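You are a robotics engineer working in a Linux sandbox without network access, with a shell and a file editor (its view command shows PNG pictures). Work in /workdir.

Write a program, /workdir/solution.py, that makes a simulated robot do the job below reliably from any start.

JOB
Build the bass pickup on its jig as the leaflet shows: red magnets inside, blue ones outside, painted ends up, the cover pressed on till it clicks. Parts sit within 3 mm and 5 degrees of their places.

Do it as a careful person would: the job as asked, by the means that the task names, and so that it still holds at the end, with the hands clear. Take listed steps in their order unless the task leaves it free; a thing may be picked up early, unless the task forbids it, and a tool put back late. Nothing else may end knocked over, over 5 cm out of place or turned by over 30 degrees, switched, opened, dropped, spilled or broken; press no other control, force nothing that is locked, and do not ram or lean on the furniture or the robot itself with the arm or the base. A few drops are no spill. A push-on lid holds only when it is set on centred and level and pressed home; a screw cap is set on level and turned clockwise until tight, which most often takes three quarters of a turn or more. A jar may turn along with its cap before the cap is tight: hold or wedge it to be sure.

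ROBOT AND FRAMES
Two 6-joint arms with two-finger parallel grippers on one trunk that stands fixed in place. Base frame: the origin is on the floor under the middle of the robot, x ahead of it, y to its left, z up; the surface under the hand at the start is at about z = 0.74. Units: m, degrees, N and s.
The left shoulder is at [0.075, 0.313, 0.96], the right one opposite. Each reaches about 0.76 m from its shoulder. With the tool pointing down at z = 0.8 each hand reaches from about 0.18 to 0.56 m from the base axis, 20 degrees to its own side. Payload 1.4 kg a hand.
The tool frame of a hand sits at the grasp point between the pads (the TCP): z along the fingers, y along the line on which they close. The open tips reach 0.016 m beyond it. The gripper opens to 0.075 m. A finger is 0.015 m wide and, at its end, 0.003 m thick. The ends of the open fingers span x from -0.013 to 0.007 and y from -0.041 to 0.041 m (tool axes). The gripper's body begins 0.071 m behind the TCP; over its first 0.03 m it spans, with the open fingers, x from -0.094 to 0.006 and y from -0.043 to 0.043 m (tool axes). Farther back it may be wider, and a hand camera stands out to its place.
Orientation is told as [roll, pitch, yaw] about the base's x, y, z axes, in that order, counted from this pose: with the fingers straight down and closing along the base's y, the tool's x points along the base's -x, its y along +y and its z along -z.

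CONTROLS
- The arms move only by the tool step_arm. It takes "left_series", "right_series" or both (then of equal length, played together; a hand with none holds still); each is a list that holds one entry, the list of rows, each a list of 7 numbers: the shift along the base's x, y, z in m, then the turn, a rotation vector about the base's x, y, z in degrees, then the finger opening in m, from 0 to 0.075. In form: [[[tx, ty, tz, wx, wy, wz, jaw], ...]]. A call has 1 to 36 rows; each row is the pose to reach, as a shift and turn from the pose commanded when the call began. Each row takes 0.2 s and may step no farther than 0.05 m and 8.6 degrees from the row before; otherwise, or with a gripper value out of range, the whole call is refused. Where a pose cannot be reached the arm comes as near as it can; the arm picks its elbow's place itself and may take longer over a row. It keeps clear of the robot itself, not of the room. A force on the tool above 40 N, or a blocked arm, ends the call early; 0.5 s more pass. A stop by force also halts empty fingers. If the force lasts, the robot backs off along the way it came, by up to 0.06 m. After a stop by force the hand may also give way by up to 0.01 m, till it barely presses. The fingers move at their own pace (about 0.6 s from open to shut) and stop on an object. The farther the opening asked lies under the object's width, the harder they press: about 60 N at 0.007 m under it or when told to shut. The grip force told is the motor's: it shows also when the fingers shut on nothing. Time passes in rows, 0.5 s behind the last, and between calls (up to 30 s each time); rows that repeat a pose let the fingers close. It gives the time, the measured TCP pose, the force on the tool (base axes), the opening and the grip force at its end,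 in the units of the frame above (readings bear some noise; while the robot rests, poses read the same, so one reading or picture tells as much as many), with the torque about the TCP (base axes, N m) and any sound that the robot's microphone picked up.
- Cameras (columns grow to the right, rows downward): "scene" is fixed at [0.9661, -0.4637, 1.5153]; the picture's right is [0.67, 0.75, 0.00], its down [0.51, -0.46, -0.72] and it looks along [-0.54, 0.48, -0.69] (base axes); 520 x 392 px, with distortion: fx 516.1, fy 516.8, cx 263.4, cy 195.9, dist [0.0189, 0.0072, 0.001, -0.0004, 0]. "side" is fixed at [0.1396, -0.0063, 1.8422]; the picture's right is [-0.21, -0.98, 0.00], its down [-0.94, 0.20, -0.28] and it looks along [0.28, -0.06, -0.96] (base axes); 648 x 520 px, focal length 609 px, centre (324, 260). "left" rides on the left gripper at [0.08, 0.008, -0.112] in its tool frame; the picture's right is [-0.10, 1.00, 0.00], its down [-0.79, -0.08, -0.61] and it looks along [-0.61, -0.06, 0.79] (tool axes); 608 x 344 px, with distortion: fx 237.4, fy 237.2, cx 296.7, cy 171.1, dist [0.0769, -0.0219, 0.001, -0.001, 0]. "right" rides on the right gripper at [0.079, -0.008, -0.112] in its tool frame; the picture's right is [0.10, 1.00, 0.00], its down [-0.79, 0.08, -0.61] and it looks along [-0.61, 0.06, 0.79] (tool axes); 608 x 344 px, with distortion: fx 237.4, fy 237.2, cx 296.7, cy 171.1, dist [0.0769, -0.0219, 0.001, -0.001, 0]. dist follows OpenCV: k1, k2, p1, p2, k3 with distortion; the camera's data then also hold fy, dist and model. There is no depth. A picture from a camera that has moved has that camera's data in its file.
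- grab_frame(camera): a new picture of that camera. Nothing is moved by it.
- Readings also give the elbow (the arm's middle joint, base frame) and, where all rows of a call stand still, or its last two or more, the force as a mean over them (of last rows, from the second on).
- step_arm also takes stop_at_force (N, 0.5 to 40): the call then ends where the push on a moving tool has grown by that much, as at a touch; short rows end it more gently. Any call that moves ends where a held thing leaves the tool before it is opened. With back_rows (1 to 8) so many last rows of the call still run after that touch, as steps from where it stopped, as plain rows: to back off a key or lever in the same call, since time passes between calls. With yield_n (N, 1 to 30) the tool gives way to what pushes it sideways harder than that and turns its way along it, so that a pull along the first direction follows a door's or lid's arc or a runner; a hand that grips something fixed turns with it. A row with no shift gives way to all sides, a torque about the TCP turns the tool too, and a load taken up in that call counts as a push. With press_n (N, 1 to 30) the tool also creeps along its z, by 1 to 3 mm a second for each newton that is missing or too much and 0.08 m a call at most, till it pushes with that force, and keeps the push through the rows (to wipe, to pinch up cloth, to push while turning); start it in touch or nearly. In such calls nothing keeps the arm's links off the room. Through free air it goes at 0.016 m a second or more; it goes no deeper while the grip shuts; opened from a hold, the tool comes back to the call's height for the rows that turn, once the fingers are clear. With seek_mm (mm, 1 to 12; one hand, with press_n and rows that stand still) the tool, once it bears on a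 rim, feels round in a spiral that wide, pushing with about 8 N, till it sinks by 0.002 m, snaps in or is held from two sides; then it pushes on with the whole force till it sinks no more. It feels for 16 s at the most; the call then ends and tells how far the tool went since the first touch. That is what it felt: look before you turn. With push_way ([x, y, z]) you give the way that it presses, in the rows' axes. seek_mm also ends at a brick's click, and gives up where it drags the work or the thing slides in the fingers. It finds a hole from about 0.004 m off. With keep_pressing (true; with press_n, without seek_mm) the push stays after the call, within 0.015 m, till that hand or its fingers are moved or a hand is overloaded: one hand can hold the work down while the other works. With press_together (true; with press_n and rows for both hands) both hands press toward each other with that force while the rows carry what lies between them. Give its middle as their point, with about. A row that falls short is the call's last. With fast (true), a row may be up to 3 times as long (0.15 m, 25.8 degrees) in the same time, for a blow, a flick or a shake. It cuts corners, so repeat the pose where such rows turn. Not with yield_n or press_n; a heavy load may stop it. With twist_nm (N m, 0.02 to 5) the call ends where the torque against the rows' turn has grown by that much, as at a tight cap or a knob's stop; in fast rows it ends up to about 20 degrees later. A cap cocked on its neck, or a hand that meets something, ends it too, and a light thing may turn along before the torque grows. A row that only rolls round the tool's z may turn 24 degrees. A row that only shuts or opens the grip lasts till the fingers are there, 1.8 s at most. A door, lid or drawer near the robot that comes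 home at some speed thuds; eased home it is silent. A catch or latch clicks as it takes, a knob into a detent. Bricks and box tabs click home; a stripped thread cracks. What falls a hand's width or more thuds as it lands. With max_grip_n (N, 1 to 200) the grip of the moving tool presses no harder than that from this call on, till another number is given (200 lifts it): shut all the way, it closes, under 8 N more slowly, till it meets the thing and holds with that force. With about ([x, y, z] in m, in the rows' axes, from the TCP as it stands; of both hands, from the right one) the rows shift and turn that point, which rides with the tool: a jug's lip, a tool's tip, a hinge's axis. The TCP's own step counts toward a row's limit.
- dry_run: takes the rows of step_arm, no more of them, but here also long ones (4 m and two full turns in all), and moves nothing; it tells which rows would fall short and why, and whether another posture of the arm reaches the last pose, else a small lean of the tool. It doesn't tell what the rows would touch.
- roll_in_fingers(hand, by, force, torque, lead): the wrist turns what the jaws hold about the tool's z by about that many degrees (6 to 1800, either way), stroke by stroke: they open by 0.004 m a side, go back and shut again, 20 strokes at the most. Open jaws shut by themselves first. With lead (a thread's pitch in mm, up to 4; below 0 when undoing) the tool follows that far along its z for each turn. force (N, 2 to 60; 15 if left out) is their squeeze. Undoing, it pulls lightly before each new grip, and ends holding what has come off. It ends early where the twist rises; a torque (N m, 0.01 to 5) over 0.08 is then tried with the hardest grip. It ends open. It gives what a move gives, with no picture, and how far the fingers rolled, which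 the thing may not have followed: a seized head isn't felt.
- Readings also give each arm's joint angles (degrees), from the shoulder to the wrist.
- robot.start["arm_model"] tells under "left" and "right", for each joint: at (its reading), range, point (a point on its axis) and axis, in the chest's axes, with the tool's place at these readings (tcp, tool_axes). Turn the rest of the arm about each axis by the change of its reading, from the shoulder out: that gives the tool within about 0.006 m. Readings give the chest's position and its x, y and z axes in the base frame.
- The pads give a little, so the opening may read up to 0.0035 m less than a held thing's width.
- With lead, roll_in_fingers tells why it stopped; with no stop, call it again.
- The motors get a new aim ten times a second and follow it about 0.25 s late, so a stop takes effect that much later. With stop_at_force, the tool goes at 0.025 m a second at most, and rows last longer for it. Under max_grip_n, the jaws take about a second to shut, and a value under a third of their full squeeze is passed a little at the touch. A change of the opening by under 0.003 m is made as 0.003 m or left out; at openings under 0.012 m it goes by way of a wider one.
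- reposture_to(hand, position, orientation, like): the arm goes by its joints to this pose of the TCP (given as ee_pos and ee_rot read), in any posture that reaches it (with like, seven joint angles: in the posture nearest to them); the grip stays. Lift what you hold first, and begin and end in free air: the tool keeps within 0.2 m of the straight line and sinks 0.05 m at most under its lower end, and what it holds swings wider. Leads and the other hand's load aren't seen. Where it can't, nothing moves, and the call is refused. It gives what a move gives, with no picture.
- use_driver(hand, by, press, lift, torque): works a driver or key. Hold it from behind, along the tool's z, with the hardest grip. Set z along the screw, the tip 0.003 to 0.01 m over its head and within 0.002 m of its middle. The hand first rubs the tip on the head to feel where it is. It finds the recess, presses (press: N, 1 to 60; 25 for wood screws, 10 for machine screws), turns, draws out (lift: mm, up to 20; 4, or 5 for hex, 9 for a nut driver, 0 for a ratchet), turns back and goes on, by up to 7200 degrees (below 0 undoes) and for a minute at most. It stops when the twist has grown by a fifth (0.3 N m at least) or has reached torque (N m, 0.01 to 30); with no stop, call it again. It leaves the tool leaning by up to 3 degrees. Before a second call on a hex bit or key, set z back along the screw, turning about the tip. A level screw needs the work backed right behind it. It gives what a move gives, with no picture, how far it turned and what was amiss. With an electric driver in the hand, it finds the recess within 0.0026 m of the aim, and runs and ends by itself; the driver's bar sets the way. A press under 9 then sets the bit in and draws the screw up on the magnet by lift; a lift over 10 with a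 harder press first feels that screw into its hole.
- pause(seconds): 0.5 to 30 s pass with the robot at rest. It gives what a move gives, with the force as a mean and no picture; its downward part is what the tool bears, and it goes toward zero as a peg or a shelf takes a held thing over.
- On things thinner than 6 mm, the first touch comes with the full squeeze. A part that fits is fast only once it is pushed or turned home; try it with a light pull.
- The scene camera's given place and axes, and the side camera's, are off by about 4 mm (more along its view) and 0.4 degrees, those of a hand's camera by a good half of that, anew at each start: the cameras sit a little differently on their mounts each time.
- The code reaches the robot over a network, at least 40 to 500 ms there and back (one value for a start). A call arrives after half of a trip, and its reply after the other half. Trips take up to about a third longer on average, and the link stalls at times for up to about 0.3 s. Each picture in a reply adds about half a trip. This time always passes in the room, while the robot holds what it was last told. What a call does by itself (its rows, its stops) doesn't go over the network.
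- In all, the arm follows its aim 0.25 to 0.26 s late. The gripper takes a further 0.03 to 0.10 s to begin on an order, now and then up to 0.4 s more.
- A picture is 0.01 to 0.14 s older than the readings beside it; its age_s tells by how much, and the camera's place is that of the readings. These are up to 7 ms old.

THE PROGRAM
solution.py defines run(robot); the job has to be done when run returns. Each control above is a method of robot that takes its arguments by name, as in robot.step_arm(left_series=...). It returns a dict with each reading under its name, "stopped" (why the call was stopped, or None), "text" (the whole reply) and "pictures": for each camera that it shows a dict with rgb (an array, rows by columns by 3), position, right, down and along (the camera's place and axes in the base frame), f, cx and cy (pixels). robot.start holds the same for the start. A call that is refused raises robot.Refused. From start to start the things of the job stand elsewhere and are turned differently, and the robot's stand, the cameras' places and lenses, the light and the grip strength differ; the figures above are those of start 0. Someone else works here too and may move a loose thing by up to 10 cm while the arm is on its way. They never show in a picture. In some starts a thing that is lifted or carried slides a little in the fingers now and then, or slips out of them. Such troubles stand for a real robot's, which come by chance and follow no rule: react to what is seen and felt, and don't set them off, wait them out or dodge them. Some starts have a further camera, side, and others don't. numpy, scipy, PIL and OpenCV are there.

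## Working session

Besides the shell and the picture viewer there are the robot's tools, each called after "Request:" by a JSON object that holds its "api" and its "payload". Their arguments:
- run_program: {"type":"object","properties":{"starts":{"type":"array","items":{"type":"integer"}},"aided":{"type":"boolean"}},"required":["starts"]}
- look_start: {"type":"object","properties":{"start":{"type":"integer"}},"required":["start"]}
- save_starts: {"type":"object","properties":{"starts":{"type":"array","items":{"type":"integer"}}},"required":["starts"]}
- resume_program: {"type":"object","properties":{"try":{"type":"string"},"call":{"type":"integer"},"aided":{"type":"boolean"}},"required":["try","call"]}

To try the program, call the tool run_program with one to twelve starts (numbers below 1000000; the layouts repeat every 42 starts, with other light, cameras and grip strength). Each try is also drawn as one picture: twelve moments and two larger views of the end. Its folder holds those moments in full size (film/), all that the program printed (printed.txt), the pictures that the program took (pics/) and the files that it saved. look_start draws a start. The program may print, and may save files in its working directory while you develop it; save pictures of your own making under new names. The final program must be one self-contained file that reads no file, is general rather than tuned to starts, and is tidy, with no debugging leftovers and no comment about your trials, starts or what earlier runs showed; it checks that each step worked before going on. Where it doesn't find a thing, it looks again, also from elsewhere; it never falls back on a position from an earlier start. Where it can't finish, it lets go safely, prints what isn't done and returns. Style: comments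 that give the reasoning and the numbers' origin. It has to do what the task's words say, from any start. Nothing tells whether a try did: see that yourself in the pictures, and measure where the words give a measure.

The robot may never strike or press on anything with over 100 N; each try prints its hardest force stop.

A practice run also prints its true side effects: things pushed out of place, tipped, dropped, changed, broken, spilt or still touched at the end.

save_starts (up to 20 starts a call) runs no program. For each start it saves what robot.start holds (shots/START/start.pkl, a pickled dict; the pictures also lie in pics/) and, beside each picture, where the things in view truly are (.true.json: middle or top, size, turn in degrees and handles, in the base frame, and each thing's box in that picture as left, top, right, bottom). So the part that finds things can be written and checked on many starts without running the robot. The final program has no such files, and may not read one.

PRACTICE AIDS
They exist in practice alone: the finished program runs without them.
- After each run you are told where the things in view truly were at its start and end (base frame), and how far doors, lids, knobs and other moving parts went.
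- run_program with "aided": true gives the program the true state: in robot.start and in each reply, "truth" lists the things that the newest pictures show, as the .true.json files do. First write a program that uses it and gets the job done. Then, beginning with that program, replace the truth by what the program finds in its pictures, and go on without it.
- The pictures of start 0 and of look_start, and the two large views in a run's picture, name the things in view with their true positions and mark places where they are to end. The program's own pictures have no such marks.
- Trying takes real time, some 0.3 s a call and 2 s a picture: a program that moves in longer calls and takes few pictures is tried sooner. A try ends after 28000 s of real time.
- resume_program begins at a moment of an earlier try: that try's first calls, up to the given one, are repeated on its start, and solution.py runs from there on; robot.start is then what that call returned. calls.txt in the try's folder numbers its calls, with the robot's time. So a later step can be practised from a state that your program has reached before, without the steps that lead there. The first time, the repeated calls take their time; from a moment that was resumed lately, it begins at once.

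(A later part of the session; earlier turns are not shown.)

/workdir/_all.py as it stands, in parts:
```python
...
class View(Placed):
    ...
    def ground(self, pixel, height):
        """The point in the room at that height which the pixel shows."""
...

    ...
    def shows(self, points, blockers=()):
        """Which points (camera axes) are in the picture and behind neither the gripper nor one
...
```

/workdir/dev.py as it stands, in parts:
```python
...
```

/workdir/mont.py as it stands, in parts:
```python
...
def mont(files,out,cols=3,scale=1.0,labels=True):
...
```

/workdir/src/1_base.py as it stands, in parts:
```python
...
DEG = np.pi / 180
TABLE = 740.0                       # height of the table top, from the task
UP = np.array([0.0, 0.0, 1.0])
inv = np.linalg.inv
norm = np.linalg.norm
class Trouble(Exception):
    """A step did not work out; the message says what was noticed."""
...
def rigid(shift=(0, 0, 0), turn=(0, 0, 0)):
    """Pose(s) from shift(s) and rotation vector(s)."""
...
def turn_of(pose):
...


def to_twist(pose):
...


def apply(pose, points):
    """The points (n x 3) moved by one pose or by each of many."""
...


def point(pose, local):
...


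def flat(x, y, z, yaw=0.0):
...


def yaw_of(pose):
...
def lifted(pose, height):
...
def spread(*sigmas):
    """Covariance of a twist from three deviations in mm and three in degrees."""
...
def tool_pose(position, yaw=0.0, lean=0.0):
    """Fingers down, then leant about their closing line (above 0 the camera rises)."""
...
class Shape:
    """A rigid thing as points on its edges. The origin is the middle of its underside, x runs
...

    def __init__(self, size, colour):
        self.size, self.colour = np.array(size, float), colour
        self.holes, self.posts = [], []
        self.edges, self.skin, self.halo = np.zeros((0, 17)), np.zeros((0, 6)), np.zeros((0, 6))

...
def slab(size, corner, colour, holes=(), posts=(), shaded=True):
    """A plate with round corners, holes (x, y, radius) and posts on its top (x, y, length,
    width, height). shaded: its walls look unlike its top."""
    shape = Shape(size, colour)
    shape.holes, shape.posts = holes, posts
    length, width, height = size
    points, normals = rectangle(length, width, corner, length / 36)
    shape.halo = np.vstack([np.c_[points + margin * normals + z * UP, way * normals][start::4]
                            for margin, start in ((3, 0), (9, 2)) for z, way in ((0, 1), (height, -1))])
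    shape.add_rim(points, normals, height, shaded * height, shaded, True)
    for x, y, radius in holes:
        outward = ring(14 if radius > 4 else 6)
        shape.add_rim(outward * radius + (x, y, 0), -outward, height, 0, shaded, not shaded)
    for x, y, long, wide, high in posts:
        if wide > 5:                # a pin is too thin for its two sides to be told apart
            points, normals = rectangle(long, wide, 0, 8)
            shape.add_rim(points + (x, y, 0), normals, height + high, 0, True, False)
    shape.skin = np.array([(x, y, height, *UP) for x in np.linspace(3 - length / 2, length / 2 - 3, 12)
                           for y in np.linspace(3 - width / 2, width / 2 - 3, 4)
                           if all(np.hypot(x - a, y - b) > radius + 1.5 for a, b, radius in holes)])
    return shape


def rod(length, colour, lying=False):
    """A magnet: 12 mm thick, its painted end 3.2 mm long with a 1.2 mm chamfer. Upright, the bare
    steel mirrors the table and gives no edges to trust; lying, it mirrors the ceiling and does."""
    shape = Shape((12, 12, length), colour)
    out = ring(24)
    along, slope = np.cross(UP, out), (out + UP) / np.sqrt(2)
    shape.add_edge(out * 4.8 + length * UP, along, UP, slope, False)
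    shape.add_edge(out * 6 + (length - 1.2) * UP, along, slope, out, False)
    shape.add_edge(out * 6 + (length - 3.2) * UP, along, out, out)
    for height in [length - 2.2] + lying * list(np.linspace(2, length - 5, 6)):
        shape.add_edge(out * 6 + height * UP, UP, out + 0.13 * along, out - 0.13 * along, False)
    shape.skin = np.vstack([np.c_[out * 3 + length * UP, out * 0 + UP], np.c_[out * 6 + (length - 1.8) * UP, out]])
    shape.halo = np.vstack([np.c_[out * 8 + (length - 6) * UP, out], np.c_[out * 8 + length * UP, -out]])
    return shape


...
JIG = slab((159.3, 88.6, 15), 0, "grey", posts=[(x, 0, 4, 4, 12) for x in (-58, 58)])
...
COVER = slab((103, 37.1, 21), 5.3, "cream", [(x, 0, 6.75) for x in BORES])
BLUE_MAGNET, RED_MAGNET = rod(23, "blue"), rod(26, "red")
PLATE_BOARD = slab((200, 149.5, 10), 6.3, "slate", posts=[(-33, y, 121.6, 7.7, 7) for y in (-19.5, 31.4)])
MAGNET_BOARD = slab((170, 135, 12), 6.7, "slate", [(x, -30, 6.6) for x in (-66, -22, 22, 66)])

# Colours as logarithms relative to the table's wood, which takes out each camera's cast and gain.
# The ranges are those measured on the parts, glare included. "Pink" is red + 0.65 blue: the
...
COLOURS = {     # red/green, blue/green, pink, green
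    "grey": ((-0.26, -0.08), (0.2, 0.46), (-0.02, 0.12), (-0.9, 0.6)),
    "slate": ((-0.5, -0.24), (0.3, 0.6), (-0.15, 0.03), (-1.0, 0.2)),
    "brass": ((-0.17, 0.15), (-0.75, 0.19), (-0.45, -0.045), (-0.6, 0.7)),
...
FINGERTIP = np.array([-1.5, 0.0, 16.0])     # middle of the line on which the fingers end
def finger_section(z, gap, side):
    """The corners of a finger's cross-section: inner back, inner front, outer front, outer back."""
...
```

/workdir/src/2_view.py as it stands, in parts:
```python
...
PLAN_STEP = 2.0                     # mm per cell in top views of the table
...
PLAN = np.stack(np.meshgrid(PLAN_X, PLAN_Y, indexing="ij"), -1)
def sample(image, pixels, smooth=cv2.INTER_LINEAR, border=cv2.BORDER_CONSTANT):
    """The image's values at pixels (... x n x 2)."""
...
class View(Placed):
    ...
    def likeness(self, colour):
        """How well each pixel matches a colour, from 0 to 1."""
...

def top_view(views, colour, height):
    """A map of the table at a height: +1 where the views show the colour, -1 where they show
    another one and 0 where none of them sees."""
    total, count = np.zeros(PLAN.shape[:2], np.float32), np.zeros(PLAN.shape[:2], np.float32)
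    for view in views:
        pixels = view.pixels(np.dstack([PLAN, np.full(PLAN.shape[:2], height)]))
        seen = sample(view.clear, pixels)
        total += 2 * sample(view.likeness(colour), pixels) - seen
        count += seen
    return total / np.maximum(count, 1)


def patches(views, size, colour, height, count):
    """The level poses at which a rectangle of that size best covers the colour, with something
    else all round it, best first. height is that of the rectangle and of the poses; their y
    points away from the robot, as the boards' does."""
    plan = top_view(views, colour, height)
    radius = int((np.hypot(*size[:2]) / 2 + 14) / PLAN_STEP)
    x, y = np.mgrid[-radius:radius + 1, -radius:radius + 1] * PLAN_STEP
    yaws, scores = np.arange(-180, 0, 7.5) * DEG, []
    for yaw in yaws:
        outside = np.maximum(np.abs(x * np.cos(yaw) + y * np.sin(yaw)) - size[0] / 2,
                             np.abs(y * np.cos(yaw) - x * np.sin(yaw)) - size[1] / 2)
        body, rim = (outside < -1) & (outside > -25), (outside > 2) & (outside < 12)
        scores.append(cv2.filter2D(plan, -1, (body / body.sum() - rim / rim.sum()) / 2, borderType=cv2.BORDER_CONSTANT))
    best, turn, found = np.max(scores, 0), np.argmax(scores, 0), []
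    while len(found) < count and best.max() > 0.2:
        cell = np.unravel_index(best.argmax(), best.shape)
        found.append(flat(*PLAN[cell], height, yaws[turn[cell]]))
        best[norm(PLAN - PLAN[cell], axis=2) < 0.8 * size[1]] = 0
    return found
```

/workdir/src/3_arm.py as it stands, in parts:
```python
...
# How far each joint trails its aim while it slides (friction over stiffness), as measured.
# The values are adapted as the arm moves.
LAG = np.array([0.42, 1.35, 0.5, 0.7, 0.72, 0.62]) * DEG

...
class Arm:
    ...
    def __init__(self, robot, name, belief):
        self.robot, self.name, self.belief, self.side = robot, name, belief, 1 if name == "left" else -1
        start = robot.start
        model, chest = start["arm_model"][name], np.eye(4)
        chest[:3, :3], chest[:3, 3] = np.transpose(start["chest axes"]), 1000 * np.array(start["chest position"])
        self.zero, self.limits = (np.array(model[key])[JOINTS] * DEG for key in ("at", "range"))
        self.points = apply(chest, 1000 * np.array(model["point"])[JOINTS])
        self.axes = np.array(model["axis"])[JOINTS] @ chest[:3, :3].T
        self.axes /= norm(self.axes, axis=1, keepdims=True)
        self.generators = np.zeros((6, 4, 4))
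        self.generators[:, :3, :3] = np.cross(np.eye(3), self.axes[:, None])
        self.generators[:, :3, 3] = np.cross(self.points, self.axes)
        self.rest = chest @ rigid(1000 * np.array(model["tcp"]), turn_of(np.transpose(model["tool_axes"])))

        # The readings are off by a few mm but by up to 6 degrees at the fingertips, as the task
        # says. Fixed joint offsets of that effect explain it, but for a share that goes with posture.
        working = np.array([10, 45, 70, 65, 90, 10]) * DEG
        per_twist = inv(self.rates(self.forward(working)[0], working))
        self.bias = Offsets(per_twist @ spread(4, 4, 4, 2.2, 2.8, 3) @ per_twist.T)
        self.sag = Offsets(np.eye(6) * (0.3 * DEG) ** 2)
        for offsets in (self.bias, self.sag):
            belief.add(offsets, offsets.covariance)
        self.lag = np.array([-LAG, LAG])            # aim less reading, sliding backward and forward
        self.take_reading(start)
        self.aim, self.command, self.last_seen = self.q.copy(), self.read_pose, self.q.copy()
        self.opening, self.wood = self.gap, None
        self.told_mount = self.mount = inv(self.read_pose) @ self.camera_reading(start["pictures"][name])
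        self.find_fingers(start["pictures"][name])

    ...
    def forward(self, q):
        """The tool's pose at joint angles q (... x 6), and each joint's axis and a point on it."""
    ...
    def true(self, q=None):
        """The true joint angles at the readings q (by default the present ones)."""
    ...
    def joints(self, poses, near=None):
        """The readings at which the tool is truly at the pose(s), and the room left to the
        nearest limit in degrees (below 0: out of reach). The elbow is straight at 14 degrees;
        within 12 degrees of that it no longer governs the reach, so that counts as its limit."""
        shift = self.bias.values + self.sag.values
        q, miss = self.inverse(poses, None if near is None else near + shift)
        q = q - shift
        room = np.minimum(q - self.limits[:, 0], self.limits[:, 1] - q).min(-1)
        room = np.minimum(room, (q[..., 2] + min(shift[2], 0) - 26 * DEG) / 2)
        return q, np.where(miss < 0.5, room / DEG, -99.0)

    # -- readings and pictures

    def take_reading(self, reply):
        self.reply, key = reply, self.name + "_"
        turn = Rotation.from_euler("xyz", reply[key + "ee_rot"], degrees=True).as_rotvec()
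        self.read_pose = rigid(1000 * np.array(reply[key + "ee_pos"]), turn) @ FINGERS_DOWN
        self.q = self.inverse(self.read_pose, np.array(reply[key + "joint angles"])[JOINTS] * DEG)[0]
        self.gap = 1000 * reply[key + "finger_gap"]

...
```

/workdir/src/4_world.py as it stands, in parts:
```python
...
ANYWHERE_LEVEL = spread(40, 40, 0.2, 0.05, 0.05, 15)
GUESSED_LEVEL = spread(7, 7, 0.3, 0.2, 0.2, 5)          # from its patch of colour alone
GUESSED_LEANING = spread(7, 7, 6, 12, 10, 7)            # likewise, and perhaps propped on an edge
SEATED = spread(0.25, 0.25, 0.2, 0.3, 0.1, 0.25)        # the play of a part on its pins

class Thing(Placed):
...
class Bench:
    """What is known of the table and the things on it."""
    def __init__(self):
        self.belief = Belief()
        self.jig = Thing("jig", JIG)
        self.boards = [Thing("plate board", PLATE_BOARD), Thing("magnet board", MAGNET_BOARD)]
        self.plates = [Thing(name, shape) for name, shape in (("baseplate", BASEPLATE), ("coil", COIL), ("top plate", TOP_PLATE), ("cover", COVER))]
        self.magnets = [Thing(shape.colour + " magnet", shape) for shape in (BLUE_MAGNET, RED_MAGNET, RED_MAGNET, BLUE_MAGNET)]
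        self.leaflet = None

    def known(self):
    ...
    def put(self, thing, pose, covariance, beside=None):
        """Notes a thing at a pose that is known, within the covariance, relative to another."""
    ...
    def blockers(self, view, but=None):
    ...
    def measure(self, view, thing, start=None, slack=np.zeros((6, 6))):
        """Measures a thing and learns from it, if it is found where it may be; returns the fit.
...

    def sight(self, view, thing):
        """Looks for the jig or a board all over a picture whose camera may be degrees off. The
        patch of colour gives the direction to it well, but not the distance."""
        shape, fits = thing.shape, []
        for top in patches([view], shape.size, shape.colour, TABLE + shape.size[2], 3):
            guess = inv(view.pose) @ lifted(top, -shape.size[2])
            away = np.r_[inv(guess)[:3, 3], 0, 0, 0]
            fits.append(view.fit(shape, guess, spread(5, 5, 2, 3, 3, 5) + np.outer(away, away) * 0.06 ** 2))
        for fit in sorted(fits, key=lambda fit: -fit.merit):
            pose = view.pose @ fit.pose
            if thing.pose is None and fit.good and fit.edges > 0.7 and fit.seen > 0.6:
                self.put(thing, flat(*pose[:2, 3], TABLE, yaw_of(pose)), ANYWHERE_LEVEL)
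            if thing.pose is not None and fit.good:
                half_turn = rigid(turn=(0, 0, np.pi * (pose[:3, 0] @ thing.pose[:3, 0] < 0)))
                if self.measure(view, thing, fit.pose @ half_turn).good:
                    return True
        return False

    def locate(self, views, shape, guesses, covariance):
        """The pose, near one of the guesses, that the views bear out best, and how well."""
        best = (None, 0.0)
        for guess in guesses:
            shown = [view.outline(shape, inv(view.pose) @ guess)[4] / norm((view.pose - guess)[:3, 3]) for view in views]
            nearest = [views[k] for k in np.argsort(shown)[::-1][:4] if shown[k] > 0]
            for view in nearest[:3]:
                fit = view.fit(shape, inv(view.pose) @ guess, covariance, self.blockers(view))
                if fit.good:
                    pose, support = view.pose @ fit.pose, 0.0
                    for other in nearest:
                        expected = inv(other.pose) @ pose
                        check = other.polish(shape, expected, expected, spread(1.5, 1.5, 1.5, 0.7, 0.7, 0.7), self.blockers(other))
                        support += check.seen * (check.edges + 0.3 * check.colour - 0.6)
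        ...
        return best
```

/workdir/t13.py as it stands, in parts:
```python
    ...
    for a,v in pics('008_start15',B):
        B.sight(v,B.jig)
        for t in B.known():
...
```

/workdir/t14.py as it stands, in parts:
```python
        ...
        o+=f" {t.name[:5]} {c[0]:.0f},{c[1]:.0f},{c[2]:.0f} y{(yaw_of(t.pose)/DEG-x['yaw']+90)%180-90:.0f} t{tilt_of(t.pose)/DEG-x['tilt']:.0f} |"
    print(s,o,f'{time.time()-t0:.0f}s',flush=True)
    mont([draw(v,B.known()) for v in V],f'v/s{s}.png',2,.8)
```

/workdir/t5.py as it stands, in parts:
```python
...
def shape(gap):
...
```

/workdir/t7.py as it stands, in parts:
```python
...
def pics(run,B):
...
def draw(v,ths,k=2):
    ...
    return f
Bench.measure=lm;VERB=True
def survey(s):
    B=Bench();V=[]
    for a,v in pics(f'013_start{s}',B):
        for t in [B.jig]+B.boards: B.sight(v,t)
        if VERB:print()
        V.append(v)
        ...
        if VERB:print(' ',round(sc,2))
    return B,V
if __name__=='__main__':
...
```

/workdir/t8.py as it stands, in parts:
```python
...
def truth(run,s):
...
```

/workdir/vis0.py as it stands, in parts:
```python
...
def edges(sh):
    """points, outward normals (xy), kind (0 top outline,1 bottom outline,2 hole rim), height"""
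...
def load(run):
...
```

```bash
cd /workdir; python3 - <<'E'
s=open('src/4_world.py').read()
a=s.index("    def sight(");b=s.index("    def locate(")
s=s[:a]+'''    def sight_jig(self, view):
        """Looks for the jig all over a picture whose camera may be degrees off. The patch of
        colour gives the direction to it well, but not the distance."""
        jig, fits = self.jig, []
        for guess in patches([view], JIG, TABLE, 3):
            guess = inv(view.pose) @ guess
            away = np.r_[inv(guess)[:3, 3], 0, 0, 0]
            fits.append(view.fit(JIG, guess, spread(5, 5, 2, 3, 3, 5) + np.outer(away, away) * 0.06 ** 2, self.blockers(view, jig)))
        for fit in sorted(fits, key=lambda fit: -fit.merit):
            pose = view.pose @ fit.pose
            if fit.good and fit.edges > 0.75 and fit.seen > 0.4:
                if jig.pose is None:
                    self.put(jig, flat(*pose[:2, 3], TABLE, yaw_of(pose)), ANYWHERE_LEVEL)
                if self.measure(view, jig, fit.pose).good:
                    return True
        return False

'''+s[b:]
s+='''
    def find_slabs(self, views):
        """Finds the plates and boards that aren't known. The boards come last, as the plates
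        hide much of them. Whatever is found also helps to place the pictures."""
        for thing in self.plates + self.boards:
            if thing.pose is None:
                level = thing in self.boards
                guesses = patches(views, thing.shape, TABLE if level else TABLE + 11, 3)
                pose, support = self.locate(views, thing.shape, guesses, GUESSED_LEVEL if level else GUESSED_LEANING)
                if support > 0.3:
                    pose = flat(*pose[:2, 3], TABLE, yaw_of(pose)) if level else pose
                    self.put(thing, pose, SIGHTED_LEVEL if level else SIGHTED_LEANING, self.jig)
                    for view in views:
                        self.measure(view, thing)
'''
s=s.replace("SEATED =","SIGHTED_LEVEL = spread(3, 3, 0.1, 0.05, 0.05, 2)        # from its edges, in one picture from afar\nSIGHTED_LEANING = spread(2, 2, 3, 6, 4, 3)\nSEATED =")
open('src/4_world.py','w').write(s)
s=open('src/2_view.py').read()
a=s.index("def top_view(")
s=s[:a]+'''def top_view(views, colour, height):
    """A map of the table at a height: +1 where the views show the colour, -1 where they show
    bare wood, -0.3 for other things (which may lie on top) and 0 where none of them sees."""
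    total, count = np.zeros(PLAN.shape[:2], np.float32), np.zeros(PLAN.shape[:2], np.float32)
    for view in views:
        pixels = view.pixels(np.dstack([PLAN, np.full(PLAN.shape[:2], height)]))
        total += sample(1.3 * view.likeness(colour) - 0.7 * view.likeness("wood") - 0.3 * view.clear, pixels)
        count += sample(view.clear, pixels)
    return total / np.maximum(count, 1)


def patches(views, shape, height, count):
    """The level poses at that height in which the shape's top best covers its colour, with
    something else all round it, best first. Their y points away from the robot, as the boards' does."""
    length, width, thickness = shape.size
    plan = top_view(views, shape.colour, height + thickness)
    radius = int((np.hypot(length, width) / 2 + 14) / PLAN_STEP)
    x, y = np.mgrid[-radius:radius + 1, -radius:radius + 1] * PLAN_STEP
    yaws, scores = np.arange(-180, 0, 7.5) * DEG, []
    for yaw in yaws:
        outside = np.maximum(np.abs(x * np.cos(yaw) + y * np.sin(yaw)) - length / 2,
                             np.abs(y * np.cos(yaw) - x * np.sin(yaw)) - width / 2)
        body, rim = (outside < -1) & (outside > -25), (outside > 2) & (outside < 12)
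        scores.append(cv2.filter2D(plan, -1, body / body.sum(), borderType=cv2.BORDER_CONSTANT)
                      - cv2.filter2D(plan.clip(0), -1, rim / rim.sum(), borderType=cv2.BORDER_CONSTANT))
    best, turn, found = np.max(scores, 0), np.argmax(scores, 0), []
    while len(found) < count and best.max() > 0.05:
        cell = np.unravel_index(best.argmax(), best.shape)
        found.append(flat(*PLAN[cell], height, yaws[turn[cell]]))
        best[norm(PLAN - PLAN[cell], axis=2) < 0.8 * width] = 0
    return found
'''
open('src/2_view.py','w').write(s)
s=open('src/1_base.py').read()
s=s.replace('''    "grey": ((''','''    "wood": ((-0.08, 0.13), (-0.16, 0.13), (-0.045, 0.06), (-0.8, 0.25)),
    "grey": ((''')
open('src/1_base.py','w').write(s)
s=open('t7.py').read()
a=s.index("        for t in [B.jig]+B.boards: B.sight");b=s.index("    return B,V")
s=s[:a]+'''        B.sight_jig(v)
        if VERB:print()
        V.append(v)
    B.find_slabs(V)
'''+s[b:]
s=s.replace("Bench.measure=lm;","ol=Bench.locate\ndef ll(self,views,shape,g,c):\n    r=ol(self,views,shape,g,c)\n    if VERB:print('\\nlocate',shape.colour,[x[:2,3] for x in g],round(r[1],2))\n    SUP.append(round(float(r[1]),1));return r\nSUP=[];Bench.locate=ll;Bench.measure=lm;")
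open('t7.py','w').write(s)
E
sed -i 's/B.sight(v,B.jig)/B.sight_jig(v)/' t8.py t13.py; sed -i "s/print(s,o,/print(s,o,t7.SUP[-6:],/" t14.py
export OMP_NUM_THREADS=1 OPENBLAS_NUM_THREADS=1; python3 t14.py 0 1 2 3 4 5 > o1 & python3 t14.py 6 7 8 9 10 11 > o2; wait; cat o1 o2
```

```text
0  jig -6,-1,1 y-0 t0 | plate -5,-1,1 y-0 t0 | magne -7,-1,0 y-0 t0 | basep -5,-2,2 y-0 t1 | coil -7,-2,-0 y-0 t-0 | top p -6,-1,0 y-0 t1 | cover -6,-1,1 y-1 t0 | [1.4, 1.0, 1.7, 1.7, 0.9, 1.3] 9s
1  jig 1,-0,1 y0 t0 | plate -0,0,1 y0 t0 | magne 3,0,0 y0 t0 | basep -1,-1,2 y-0 t-0 | coil 3,0,-1 y1 t1 | top p -1,0,1 y0 t0 | cover -0,0,2 y0 t0 | [1.0, 0.9, 1.6, 1.8, 1.5, 1.5] 9s
2  jig -7,2,1 y0 t0 | plate -9,2,1 y0 t0 | magne -5,2,-0 y1 t0 | basep -10,2,2 y0 t0 | coil -6,5,1 y0 t0 | top p -9,3,0 y0 t1 | cover -9,2,0 y0 t1 | [1.9, 0.5, 1.0, 1.9, 1.1, 1.0] 8s
3  jig -6,1,1 y0 t0 | plate -7,0,1 y0 t0 | magne -6,1,-0 y-0 t0 | basep -7,0,2 y1 t0 | coil -6,1,-0 y0 t-1 | top p -7,1,1 y0 t1 | cover -7,0,1 y-0 t0 | [1.3, 1.1, 1.3, 1.5, 0.9, 1.1] 9s
4  jig -1,-0,0 y0 t0 | plate -2,0,1 y0 t0 | magne -1,-0,0 y0 t0 | basep -3,-0,2 y-0 t-0 | coil -1,0,1 y0 t0 | top p -3,0,1 y0 t2 | cover -3,0,1 y0 t0 | [1.8, 1.3, 1.7, 2.7, 1.5, 1.4] 8s
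5  jig -5,1,1 y0 t0 | plate -5,1,0 y-0 t0 | magne -4,1,0 y0 t0 | basep -6,2,0 y0 t1 | coil -4,1,1 y-0 t1 | top p -5,2,-0 y-0 t0 | cover -5,2,1 y-0 t0 | [1.7, 1.3, 1.5, 2.3, 1.3, 1.4] 9s
6  jig -1,1,1 y0 t0 | plate -4,2,1 y1 t0 | magne 1,2,0 y1 t0 | basep -5,1,2 y1 t1 | coil 1,3,1 y1 t0 | top p -4,2,0 y0 t0 | cover -3,1,1 y0 t0 | [1.2, 1.1, 1.3, 2.1, 1.4, 1.3] 8s
7  jig -1,0,0 y0 t0 | plate -2,-0,1 y-0 t0 | magne 0,1,0 y0 t0 | basep -2,0,0 y0 t1 | coil 0,0,0 y1 t1 | top p -2,0,0 y0 t1 | cover -1,1,1 y0 t0 | [1.4, 1.8, 1.8, 2.1, 1.3, 1.6] 9s
8  jig -6,1,0 y1 t0 | plate -7,0,0 y0 t0 | magne -5,1,-0 y0 t0 | basep -8,0,2 y0 t-0 | coil -5,1,1 y0 t0 | top p -8,1,-0 y0 t1 | cover -8,1,1 y0 t1 | [1.0, 2.0, 1.5, 1.9, 1.1, 1.5] 9s
9  jig -5,-1,1 y-0 t0 | plate -4,-0,1 y-0 t0 | magne -7,-0,-0 y-0 t0 | basep -4,-1,2 y-0 t-1 | coil -7,-2,-1 y-1 t1 | top p -5,-1,1 y-1 t1 | cover -4,1,2 y-0 t-0 | [1.9, 1.0, 1.3, 1.8, 1.0, 1.3] 9s
10  jig 0,-1,0 y-0 t0 | plate 1,-1,0 y-0 t0 | magne -0,-1,0 y-0 t0 | basep 1,-2,3 y-0 t1 | coil -0,-1,1 y-0 t1 | top p 1,-1,0 y-0 t1 | cover 0,-1,1 y0 t0 | [1.6, 1.6, 1.4, 1.7, 1.2, 1.8] 9s
11  jig -9,-0,1 y0 t0 | plate -9,-1,0 y0 t0 | magne -9,-1,-0 y0 t0 | basep -9,-2,1 y1 t-1 | coil -9,-1,-1 y-0 t1 | top p -10,-1,0 y-0 t1 | cover -9,-1,1 y1 t1 | [1.1, 1.2, 1.2, 2.0, 1.1, 1.2] 9s
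```

```bash
cd /workdir; python3 - <<'E'
s=open('src/1_base.py').read()
s=s.replace('BLUE_MAGNET, RED_MAGNET = rod(23, "blue"), rod(26, "red")\n','''UPRIGHT_MAGNET = {"blue": rod(23, "blue"), "red": rod(26, "red")}
LYING_MAGNET = {"blue": rod(23, "blue", True), "red": rod(26, "red", True)}
''')
s=s.replace('''for x in (-66, -22, 22, 66)])
''','''for x in (-66, -22, 22, 66)])
MAGNET_HOLE_DEPTH = 7.0
''')
open('src/1_base.py','w').write(s)
s=open('src/4_world.py').read()
s=s.replace('[Thing(shape.colour + " magnet", shape) for shape in (BLUE_MAGNET, RED_MAGNET, RED_MAGNET, BLUE_MAGNET)]','[Thing(colour + " magnet", UPRIGHT_MAGNET[colour]) for colour in ("blue", "red", "red", "blue")]')
s+='''
    def floor(self, place):
        """The height at which a magnet would rest at this place."""
        heights = [TABLE]
        for thing in self.known():
            local, shape = point(inv(thing.pose), place), thing.shape
            if thing not in self.magnets and (np.abs(local[:2]) < shape.size[:2] / 2 - 1).all():
                in_hole = any(np.hypot(local[0] - x, local[1] - y) < radius for x, y, radius in shape.holes if radius > 6)
                depth = in_hole * (MAGNET_HOLE_DEPTH if thing in self.boards else shape.size[2])
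                heights.append(point(thing.pose, (*local[:2], shape.size[2] - depth))[2])
        return max(heights)

    def painted_ends(self, views, colour):
        """Points at which several views agree on a spot of the colour, the best borne out first."""
        spots, found = [view.spots(colour) for view in views], []
        for view, pixels in zip(views, spots):
            for pixel in pixels:
                points = np.array([view.ground(pixel, TABLE + height) for height in range(2, 60, 2)])
                votes = np.zeros(len(points))
                for other, seen in zip(views, spots):
                    miss = norm(other.pixels(points)[:, None] - seen, axis=2).min(1, initial=99)
                    shown = other.shows(apply(inv(other.pose), points + UP), self.blockers(other))
                    near = norm(points - other.pose[:3, 3], axis=1) < 380
                    votes += np.where(miss < 5, 1 - (miss / 6) ** 2, -0.5 * shown * near)
                found.append((votes.max(), points[votes.argmax()]))
        return [place for votes, place in sorted(found, key=lambda item: -item[0]) if votes > 1.3]

    def find_magnets(self, views):
        """Finds the magnets that aren't known. One whose paint is near the floor is lying."""
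        for colour, upright in UPRIGHT_MAGNET.items():
            wanted = [magnet for magnet in self.magnets if magnet.pose is None and magnet.shape.colour == colour]
            length = upright.size[2]
            for place in self.painted_ends(views, colour) if wanted else []:
                ends = [point(magnet.pose, (0, 0, magnet.shape.size[2] - 2)) for magnet in self.magnets if magnet.pose is not None]
                if not wanted or self.on_leaflet(place) or any(norm((end - place)[:2]) < 10 for end in ends):
                    continue
                floor = self.floor(place)
                if place[2] - floor > 14:
                    wanted[0].shape = upright
                    self.put(wanted.pop(0), flat(*place[:2], floor), SIGHTED_UPRIGHT, self.jig)
                    continue
                on_side = rigid(turn=(0, np.pi / 2, 0)) @ rigid((0, 0, 2 - length))
                guesses = [flat(*place[:2], floor + 6, yaw) @ on_side for yaw in np.arange(0, 360, 30) * DEG]
                pose, support = self.locate(views, LYING_MAGNET[colour], guesses, SIGHTED_LYING)
                if support > 0.3:
                    wanted[0].shape = LYING_MAGNET[colour]
                    self.put(wanted.pop(0), pose, SIGHTED_LYING, self.jig)

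    def find_leaflet(self, views):
        """The leaflet's foot is the first band of paper beyond the jig that is wider than the
        jig. Its ends are where wood is seen again; unseen table counts as leaflet."""
        paper = top_view(views, "paper", TABLE)
        beyond = PLAN_X > self.jig.pose[0, 3] + 55
        rows = np.flatnonzero(beyond & ((paper > 0.4).sum(1) * PLAN_STEP > 200))
        foot, right, left = self.jig.pose[0, 3] + 80, PLAN_Y[0], PLAN_Y[-1]
        if len(rows):
            band = gaussian_filter1d(paper[rows[0] + 1:rows[0] + 5].mean(0), 2)
            middle = np.median(PLAN_Y[band > 0.4])
            foot = PLAN_X[rows[0]] - 2
            right = PLAN_Y[(band < -0.5) & (PLAN_Y < middle)].max(initial=right)
            left = PLAN_Y[(band < -0.5) & (PLAN_Y > middle)].min(initial=left)
        # It leans back by 26 degrees and is 320 mm high; its stand is behind it.
        pose = rigid((foot, (left + right) / 2, TABLE), (0, 26 * DEG, 0)) @ rigid((75, 0, 0))
        self.leaflet = Thing("leaflet", Shape((150, left - right, 320), None))
        self.put(self.leaflet, pose, SEATED, self.jig)

    def on_leaflet(self, place):
        return (np.abs(point(inv(self.leaflet.pose), place)[:2]) < self.leaflet.shape.size[:2] / 2 + 3).all()
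'''
s=s.replace("SEATED =","SIGHTED_UPRIGHT = spread(2.5, 2.5, 0.5, 0.3, 0.3, 0.01)\nSIGHTED_LYING = spread(0.4, 3, 1.5, 8, 0.5, 0.01)\nSEATED =")
open('src/4_world.py','w').write(s)
s=open('src/1_base.py').read()
s=s.replace('''    "slate": ((''','''    "paper": ((-0.26, -0.08), (0.16, 0.46), (-0.06, 0.12), (-0.6, 0.8)),
    "slate": ((''')
open('src/1_base.py','w').write(s)
E
cat > t15.py <<'E'
from t8 import *
import t7;t7.VERB=False
for s in [int(a) for a in sys.argv[1:]]:
    B,V=survey(s);T=truth(f'013_start{s}',s);t0=time.time();B.find_leaflet(V);B.find_magnets(V)
    g=np.array([x for x in T if x['name']=='magnet board'][0]['centre'])*1000-point(B.boards[1].pose,(0,0,6));o=''
    for m in B.magnets:
        if m.pose is None:o+=' MISSING';continue
        c=point(m.pose,(0,0,m.shape.size[2]/2))+g
        x=min([x for x in T if x['name']==('tall' if m.shape.colour=='red' else 'short')+' magnet'],key=lambda x:norm(np.array(x['centre'])*1000-c))
        o+=f" {(c-np.array(x['centre'])*1000).round(0)}"+(f" lying {np.arctan2(m.pose[1,2],m.pose[0,2])/DEG:.0f} {x['yaw']}" if x['tilt'] else '')
    lf=[x for x in T if 'leaflet' in x['name']]
    print(s,o,'leaflet',(point(B.leaflet.pose,(-75,0,0))-B.jig.pose[:3,3]).round(),B.leaflet.shape.size[1],B.leaflet.pose[1,3].round(),lf[0]['centre'] if lf else '',f'{time.time()-t0:.0f}s',[len(B.painted_ends(V,c)) for c in('blue','red')],flush=True)
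    mont([draw(v,B.known()) for v in V],f'v/s{s}.png',2,.8)
E
export OMP_NUM_THREADS=1 OPENBLAS_NUM_THREADS=1; python3 t15.py 0 1 2 3 4 5 > o1 & python3 t15.py 6 7 8 9 10 11 > o2; wait; cat o1 o2
```

```text
0  [ 0. -1. -1.] [ 1. -1. -0.] [ 1. -1. -0.] [ 1. -0. -1.] leaflet [72. -0. -0.] 1278.0 -1.0 [0.685, 0.028, 0.883] 0s [4, 5]
1  [-1. -1. -1.] [-1.  0.  0.] [ 0. -1. -0.] MISSING leaflet [77. 49. -0.] 1278.0 -1.0 [0.634, -0.05, 0.883] 0s [3, 5]
2  [ 2. -1. -0.] [ 1. -2.  0.] [-0.  1.  0.] MISSING leaflet [75. 47. -0.] 1278.0 -1.0 [0.734, -0.05, 0.883] 0s [2, 5]
3  [ 0. -0.  1.] [0. 0. 0.] [1. 0. 0.] [ 0. -0. -0.] leaflet [74. -2. -0.] 1278.0 -1.0 [0.735, 0.027, 0.883] 0s [6, 4]
4  [ 0.  1. -1.] [-0. -0. -0.] [ 0. -1. -0.] [ 1.  1. -1.] leaflet [73. 99.  0.] 1278.0 -1.0 [0.634, -0.1, 0.883] 0s [4, 5]
5  [-0.  1. -1.] [-2. -1. -0.] [ 1.  0. -0.] [ 1. -2.  0.] lying 166 85.0 leaflet [93. -1. -0.] 452.0 -100.0 [0.634, -0.1, 0.883] 2s [4, 5]
6  [-0. -0. -1.] [-0.  0. -0.] [ 1.  1. -0.] [ 0. -0. -1.] leaflet [75. 98. -0.] 1278.0 -1.0 [0.637, -0.083, 0.883] 0s [4, 5]
7  [ 0. -0. -1.] [-0. -0. -0.] [ 1.  0. -0.] [-0.  2. -1.] leaflet [ 89. -44.   0.] 440.0 6.0 [0.629, 0.004, 0.883] 0s [5, 5]
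8  [-0. -1. -0.] [-0. -1.  0.] [ 0. -1.  0.] [-0. -1.  0.] leaflet [ 76. -52.   0.] 1278.0 -1.0 [0.634, 0.05, 0.883] 0s [6, 6]
9  [ 0. -1. -0.] [1. 0. 0.] [1. 1. 0.] [ 1. -1. -0.] leaflet [93. -2. -0.] 446.0 -53.0 [0.684, -0.05, 0.883] 0s [5, 6]
10  [ 0. -0.  1.] [ 0. -1. -0.] [ 0. -1. -0.] [ 1.  0. -1.] leaflet [98. 10.  0.] 446.0 59.0 [0.638, 0.059, 0.883] 0s [6, 6]
11  [-0.  1. -0.] [ 1. -0.  0.] [-0. -1.  0.] MISSING leaflet [95.  4. -0.] 456.0 4.0 [0.734, 0.0, 0.883] 0s [3, 5]
numpy/_core/fromnumeric.py:3860: RuntimeWarning: Mean of empty slice.
  return _methods._mean(a, axis=axis, dtype=dtype,
numpy/_core/_methods.py:144: RuntimeWarning: invalid value encountered in scalar divide
  ret = ret.dtype.type(ret / rcount)
numpy/_core/fromnumeric.py:3860: RuntimeWarning: Mean of empty slice.
  return _methods._mean(a, axis=axis, dtype=dtype,
numpy/_core/_methods.py:144: RuntimeWarning: invalid value encountered in scalar divide
  ret = ret.dtype.type(ret / rcount)
```

```bash
cd /workdir; cat > t16.py <<'E'
from t7 import *
C,OUT=pickle.load(open('reg.pkl','rb'));ims=[]
for s in (0,1,2,3,4,10):
    B=Bench();V=[]
    for (a,v),P in zip(pics(f'013_start{s}',B),OUT[s][0]):
        v.pose=P;V.append(v)
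    ims.append(((top_view(V,'paper',TABLE)+1)*127).clip(0,255).astype(np.uint8)[...,None].repeat(3,2))
mont(ims,'v/a.png',3)
E
python3 t16.py
```

```text
(no output)
```

View /workdir/v/a.png

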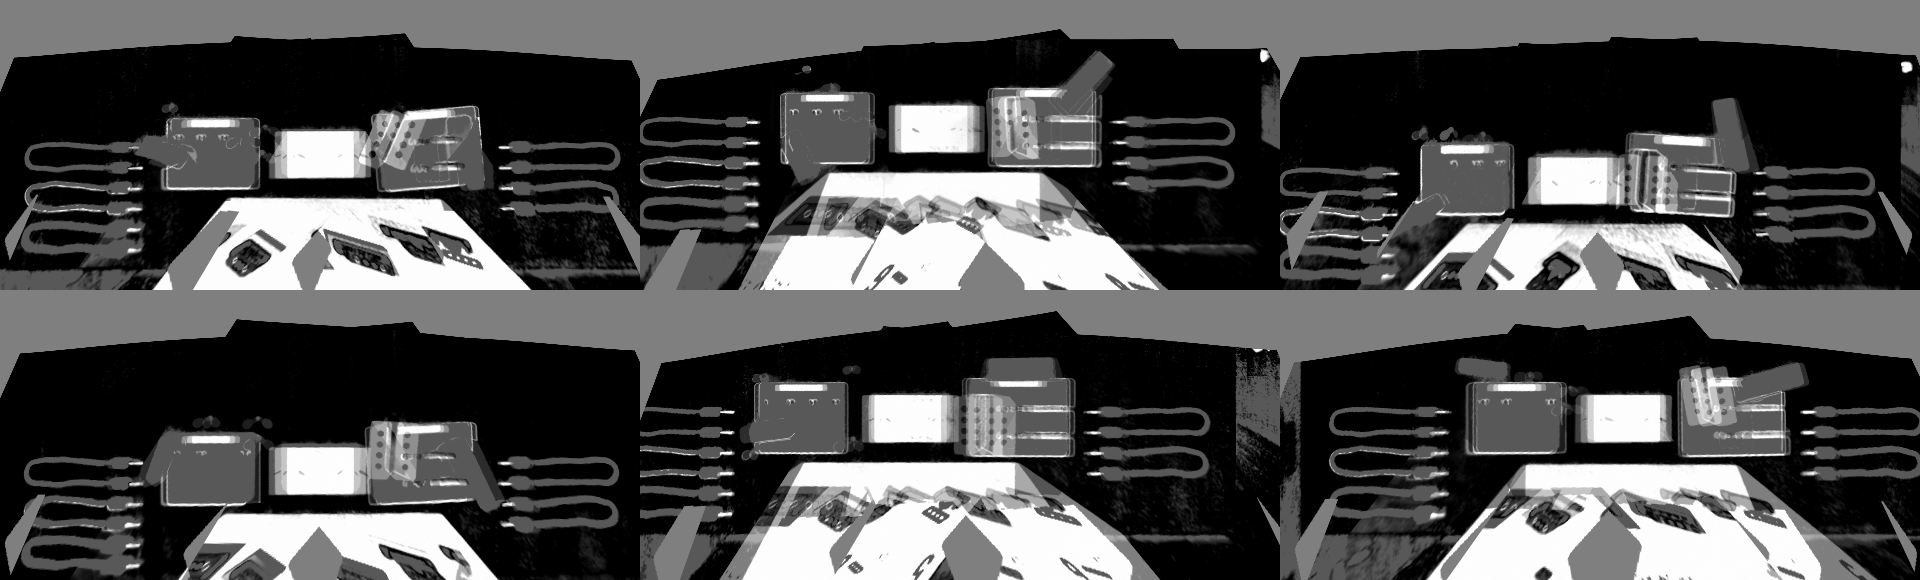

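```bash
cd /workdir; python3 - <<'E'
s=open('src/4_world.py').read()
s=s.replace("self.jig.pose[0, 3] + 55","self.jig.pose[0, 3] + 72").replace("((paper > 0.4).sum(1) * PLAN_STEP > 200))","((paper > 0.4).sum(1) * PLAN_STEP > 260))").replace("foot = PLAN_X[rows[0]] - 2","foot = PLAN_X[rows[0]] - 4").replace("middle = np.median(PLAN_Y[band > 0.4])","middle = np.median(PLAN_Y[paper[rows[0]] > 0.4])")
open('src/4_world.py','w').write(s)
E
export OMP_NUM_THREADS=1 OPENBLAS_NUM_THREADS=1; python3 t15.py 0 1 2 3  > o1 & python3 t15.py 4 6 8 > o2; wait; cat o1 o2 | sed 's/.*leaflet//'; python3 - <<'E'
import pickle
L=pickle.load(open('/workdir/runs/008_start15/log.pkl','rb'))
seen=set()
for e in L:
    if e[0]=='step':
        for l in e[3]['text'].split('\n'):
            if not l.startswith(('t:','left_','right_')) and l[:25] not in seen: seen.add(l[:25]);print(l[:400])
print([k for k in L[1][3]])
E
```

```text
 [  72. -203.   -0.] 4.0 -204.0 [0.685, 0.028, 0.883] 0s [4, 5]
 [91.  3. -0.] 450.0 -47.0 [0.634, -0.05, 0.883] 0s [3, 5]
 [95.  5. -0.] 462.0 -43.0 [0.734, -0.05, 0.883] 0s [2, 5]
 [94. 20. -0.] 466.0 21.0 [0.735, 0.027, 0.883] 0s [6, 4]
 [91.  0.  0.] 456.0 -100.0 [0.634, -0.1, 0.883] 0s [4, 5]
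 [95. 17. -0.] 452.0 -82.0 [0.637, -0.083, 0.883] 0s [4, 5]
 [ 76. 176.   0.] 2.0 227.0 [0.634, 0.05, 0.883] 0s [6, 6]
right joints allow a turn about the tool's z of: [140.0, -110.0]
chest position: [-0.0, -0.0, 0.9599]
chest axes: [[1.0, 0.0, 0.0], [0.0, 1.0, 0.0], [0.0, 0.0, 1.0]]
left joints allow a turn about the tool's z of: [130.0, -110.0]
right hand out of reach, approached as far as the arm can: row 5 (row 5: joint 4 at its end (1 is at the shoulder); short by 0.002 m and 7.0 degrees)
chest position: [-0.0002, -0.0, 0.9599]
['stopped', 'text', 't', 'left_ee_pos', 'left_ee_rot', 'left_wrist_force', 'left_moment', 'left_finger_gap', 'left_grip_force', 'left_joint angles', 'left_elbow', 'right_ee_pos', 'right_ee_rot', 'right_wrist_force', 'right_moment', 'right_finger_gap', 'right_grip_force', 'right_joint angles', 'right_elbow', "right joints allow a turn about the tool's z of", 'chest position', 'chest axes', 'truth', 'pictures']
```

```bash
cd /workdir; python3 - <<'E'
s=open('src/4_world.py').read()
s=s.replace('''        paper = top_view(views, "paper", TABLE)
''','''        paper = cv2.blur(top_view(views, "paper", TABLE), (3, 5), anchor=(1, 0))
''').replace("(paper > 0.4).sum(1)","(paper > 0.55).sum(1)").replace("gaussian_filter1d(paper[rows[0] + 1:rows[0] + 5].mean(0), 2)","paper[rows[0] + 1]").replace("PLAN_Y[paper[rows[0]] > 0.4]","PLAN_Y[paper[rows[0]] > 0.55]").replace("foot = PLAN_X[rows[0]] - 4","foot = PLAN_X[rows[0]] - 2")
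s=s.replace('''Shape((150, left - right, 320), None))''','''Shape((150, left - right, 320), None))''')
s+='''
    def clearance(self, spheres, but=None):
        """The least distance between each set of spheres (... x n x 4: middle, radius) and the
        table or anything on it. Things count as boxes with round upright edges."""
        middles, radii = np.float32(spheres[..., :3]), np.float32(spheres[..., 3])
        least = (middles[..., 2] - TABLE - radii).min(-1)
        for thing in self.known() + [self.leaflet] * (self.leaflet is not None):
            (length, width, height), back = thing.shape.size, np.float32(inv(thing.pose))
            boxes = [(0, 0, height / 2, length, width, height, thing.shape.corner)]
            boxes += [(x, y, height + high / 2, long, wide, high, 0) for x, y, long, wide, high in thing.shape.posts]
            local = middles @ back[:3, :3].T + back[:3, 3]
            for box in np.float32(boxes) if thing is not but else []:
                x, y, z = np.moveaxis(np.abs(local - box[:3]) - box[3:6] / 2, -1, 0)
                side = np.hypot((x + box[6]).clip(0), (y + box[6]).clip(0)) - box[6]
                least = np.minimum(least, (np.hypot(side.clip(0), z.clip(0)) - radii).min(-1))
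        return least
'''
open('src/4_world.py','w').write(s)
s=open('src/1_base.py').read()
s=s.replace('''    def __init__(self, size, colour):
        self.size, self.colour = np.array(size, float), colour''','''    def __init__(self, size, colour, corner=0.0):
        self.size, self.colour, self.corner = np.array(size, float), colour, corner''').replace("shape = Shape(size, colour)\n","shape = Shape(size, colour, corner)\n").replace("Shape((12, 12, length), colour)","Shape((12, 12, length), colour, 6)")
s+='''

def hand_spheres(gap):
    """Spheres (middle, radius) that fill the hand, in the tool's axes. The fingers are taken
    as they are; body and camera are larger than measured by a few mm, to keep that far off."""
    spheres = [(x, y, -82, 22) for x in (-77, -45, -12) for y in (-37, 0, 37)]
    spheres += [(45, 0, -110, 22), (97, 8, -113, 23), (97, -8, -113, 23), (-44, 0, -130, 40)]
    for z in (14.5, 10, 5, -1, -8, -17, -28, -40, -52):
        (back, inner, _), _, (front, outer, _), _ = finger_section(z, gap, 1)
        radius = (outer - inner) / 2
        spheres += [(x, side * (inner + radius), z, radius) for x in np.linspace(back + radius, front - radius, 4) for side in (-1, 1)]
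    return np.array(spheres)
'''
open('src/1_base.py','w').write(s)

s=open('src/3_arm.py').read()
s=s.replace('''        self.lag = np.array([-LAG, LAG])            # aim less reading, sliding backward and forward
''','''        self.droop, self.droop_doubt = np.zeros(6), np.ones(6)      # aim less reading, but for friction
''')
s=s.replace('''# The values are adapted as the arm moves.
''','')
s=s.replace('''        q = q - shift
        room = np.minimum(q - self.limits[:, 0], self.limits[:, 1] - q).min(-1)
        room = np.minimum(room, (q[..., 2] + min(shift[2], 0) - 26 * DEG) / 2)
        return q, np.where(miss < 0.5, room / DEG, -99.0)
''','''        q = q - shift
        low, high = q + np.minimum(shift, 0), q + np.maximum(shift, 0)      # of reading and true angle
        room = np.minimum(low - self.limits[:, 0], self.limits[:, 1] - high).min(-1)
        room = np.minimum(room, (low[..., 2] - 26 * DEG) / 2)
        return q, np.where(miss < 0.5, room / DEG, -99.0)

    def spheres(self, q, in_tool):
        """Spheres that ride with the tool, in the room, and the wrist's motor on either side."""
        pose, axes, _ = self.forward(self.true(q))
        motors = point(pose, (-44, 0, -166))[..., None, :] + np.array([[-65], [65]]) * axes[..., 4:5, :]
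        middles = np.concatenate([apply(pose, in_tool[:, :3]), motors], -2)
        return np.concatenate([middles, np.broadcast_to(np.r_[in_tool[:, 3], 36, 36][:, None], middles.shape[:-1] + (1,))], -1)
''')
s+='''
    # -- moves

    def send(self, aims, **options):
        """Gives the joints these aims, one per row. Returns whether all rows ran."""
        chain = [self.aim]
        for aim in aims:            # a row may be 50 mm and 8.6 degrees long
            step = to_twist(inv(self.forward(chain[-1])[0]) @ self.forward(aim)[0])
            chain += list(np.linspace(chain[-1], aim, int(max(norm(step[:3]) / 45, norm(step[3:]) / (8 * DEG))) + 2)[1:])
        for first in range(1, len(chain), 36):
            part = np.array(chain[first:first + 36])
            poses = self.forward(part)[0]
            turns = turn_of(poses @ inv(self.command)) / DEG
            rows = np.c_[(poses - self.command)[:, :3, 3] / 1000, turns, np.full(len(part), self.opening / 1000)]
            self.take_reading(self.robot.step_arm(**{self.name + "_series": [rows.tolist()]}, **options))
            self.aim, self.command = part[-1], poses[-1]
            if self.reply["stopped"] or "out of reach" in self.reply["text"]:
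                self.aim, self.command, self.droop_doubt = self.q.copy(), self.read_pose, np.full(6, 9.0)
                return False
        return True

    def follow(self, path, pace=30.0, free=True, **options):
        """Goes along a path of readings at up to pace mm a row, easing in and out. Each joint's
        aim leads by its lag, so that the joint itself keeps to the path."""
        path = np.vstack([self.q, path])
        poses = self.forward(path)[0]
        steps = to_twist(inv(poses[:-1]) @ poses[1:])
        along = np.r_[0, np.cumsum(np.maximum(norm(steps[:, :3], axis=1), 250 * norm(steps[:, 3:], axis=1)) + 1e-6)]
        count = int(1.3 * along[-1] / pace) + 4
        speeds = np.minimum(np.minimum(np.arange(1, count + 1) / 2, np.arange(count, 0, -1) ** 2 / 16), 1)
        marks = np.r_[0, np.cumsum(speeds)] / speeds.sum() * along[-1]
        rows = np.transpose([np.interp(marks, along, joint) for joint in path.T])
        aims, ways, run = [], np.zeros(6), np.zeros(6)
        for row, step in zip(rows[1:], np.diff(rows, axis=0)):
            turned = (np.abs(step) > 0.01 * DEG) & (np.sign(step) != ways)
            ways, run = np.where(turned, np.sign(step), ways), np.where(turned, 0, run) + np.abs(step)
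            aims.append(row + self.droop + ways * LAG)
        done = self.send(aims + aims[-1:], **options)
        if done and free:           # joints that slid to the end tell how much the load pulls them down
            gain = (run > 1.5 * LAG) * self.droop_doubt / (self.droop_doubt + 1)
            self.droop += gain * (path[-1] - self.q)
            self.droop_doubt = self.droop_doubt * (1 - gain) + 0.02
        return done

    def line(self, start, end):
        """The readings along the straight line between two poses of the tool."""
        turn, shift = turn_of(end @ inv(start)), (end - start)[:3, 3]
        shares = np.linspace(0, 1, int(norm(shift) / 12) + 3)[1:, None]
        poses = rigid(turn=shares * turn) @ start
        poses[:, :3, 3] = start[:3, 3] + shares * shift
        path, room = self.joints(poses)
        if room[-1] < -3 or room.min() < -20:
            raise Trouble(f"the {self.name} arm does not reach that far")
        return np.clip(path, *(self.limits + [DEG, -DEG]).T)

    def slide_to(self, pose, pace=12.0, **options):
        return self.follow(self.line(self.pose(), pose), pace, **options)

    def grip(self, opening, **options):
        """Moves the fingers alone; the rows give them the second that they need."""
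        self.opening = float(np.clip(opening, 0, 75))
        self.send([self.aim] * 5, **options)
'''
open('src/3_arm.py','w').write(s)
E
cat > src/5_plan.py <<'E'


# ---------------------------------------------------------------- choosing how to hold a part

LEANS = np.arange(-52, 53, 4) * DEG
NEVER = 1e6                         # the cost of what can't be done


def is_magnet(shape):
    return shape.size[0] == shape.size[1]


def symmetries(shape):
    """The turns about its upright axis that leave a part as it is."""
    return rigid(turn=np.outer(np.arange(0, 360, 15 if is_magnet(shape) else 180) * DEG, UP))


def grasps(shape):
    """The tool's poses in the part's axes (leans x kinds) and the cost of each. The fingers
    close across the part. Plates are best held a little toward the camera, which then sees past
    their near end, and thin ones with the fingertips below their underside."""
    height = shape.size[2]
    if is_magnet(shape):
        kinds = [(0, height - 8, 0.0), (0, height - 6.5, 0.7)]
    else:
        levels = ((-2, 0.0), (0.4, 0.8)) if height < 6 else ((height - 11, 0.0), (height - 7, 1.0))
        kinds = [(x, z, cost + more) for x, cost in ((-10, 0), (-18, 0.4), (-2, 0.5), (8, 1.5), (-27, 2.5), (20, 4)) for z, more in levels]
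    poses, costs = [], []
    for lean in LEANS:
        corner = 0 if is_magnet(shape) else 7.5 * abs(np.sin(lean))     # the fingertip's lower corner counts
        poses.append([tool_pose((x, 0, z + corner), 0, lean) @ rigid(-FINGERTIP) for x, z, _ in kinds])
        costs.append([cost + (lean / (20 * DEG)) ** 2 * (1 + (height < 6)) for _, _, cost in kinds])
    return np.array(poses), np.array(costs)


def effort(bench, arm, tools, gap, part):
    """The cost of coming down to each pose with the fingers that far apart: NEVER if it is out
    of reach or the hand would touch anything but the part, and more the nearer either is."""
    shape, tools = tools.shape[:-2], tools.reshape(-1, 4, 4)
    costs, hand = np.full(len(tools), NEVER), hand_spheres(gap)
    q, room = arm.joints(tools)
    open_ = np.flatnonzero(room > 1.5)
    if len(open_):
        open_ = open_[bench.clearance(arm.spheres(q[open_], hand), part) > -0.1]
    if len(open_):
        room = np.minimum(room[open_], arm.joints(lifted(tools[open_], 35), q[open_])[1] + 1)
        spheres = arm.spheres(q[open_], hand)
        spare = np.min([bench.clearance(spheres + (0, 0, rise, 0), part) for rise in (4, 14, 30)], 0)
        cost = (np.maximum(12 - room, 0) / 5) ** 2 + np.maximum(3.5 - spare, 0) ** 2 / 2
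        costs[open_] = np.where((room > 1.5) & (spare > 0), cost, NEVER)
    return costs.reshape(shape)


class Route:
    """One pick and place: the arm, the tool's pose in the part's axes, and where the part goes."""

    def __init__(self, cost, arm, grasp, turn, target, final):
        self.cost, self.arm, self.grasp, self.turn, self.target, self.final = cost, arm, grasp, turn, target, final


def resting_places(bench, part):
    """Free poses on the table between the robot and the jig, where both hands reach. A magnet
    still rights itself from a lean of 23 degrees, so it may be set down leaning by 12."""
    radius = norm(part.shape.size[:2]) / 2
    places = np.array([(x, y, TABLE) for x in range(300, 480, 20) for y in range(-160, 161, 20)], float)
    spare = bench.clearance(np.c_[places + 60 * UP, np.zeros(len(places))][:, None] - (0, 0, 50, 0), part)
    return places, spare
E
export OMP_NUM_THREADS=1 OPENBLAS_NUM_THREADS=1; python3 t15.py 0 1 2 3  > o1 & python3 t15.py 4 6 8 > o2; wait; cat o1 o2 | sed 's/.*leaflet//'
```

```text
 [94. 25. -0.] 444.0 24.0 [0.685, 0.028, 0.883] 0s [4, 5]
 [91.  3. -0.] 446.0 -47.0 [0.634, -0.05, 0.883] 0s [3, 5]
 [97.  5. -0.] 462.0 -43.0 [0.734, -0.05, 0.883] 0s [2, 5]
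 [94. 19. -0.] 464.0 20.0 [0.735, 0.027, 0.883] 0s [6, 4]
 [91. -1.  0.] 454.0 -101.0 [0.634, -0.1, 0.883] 0s [4, 5]
 [95. 17. -0.] 448.0 -82.0 [0.637, -0.083, 0.883] 0s [4, 5]
 [90.  5.  0.] 440.0 56.0 [0.634, 0.05, 0.883] 0s [6, 6]
```

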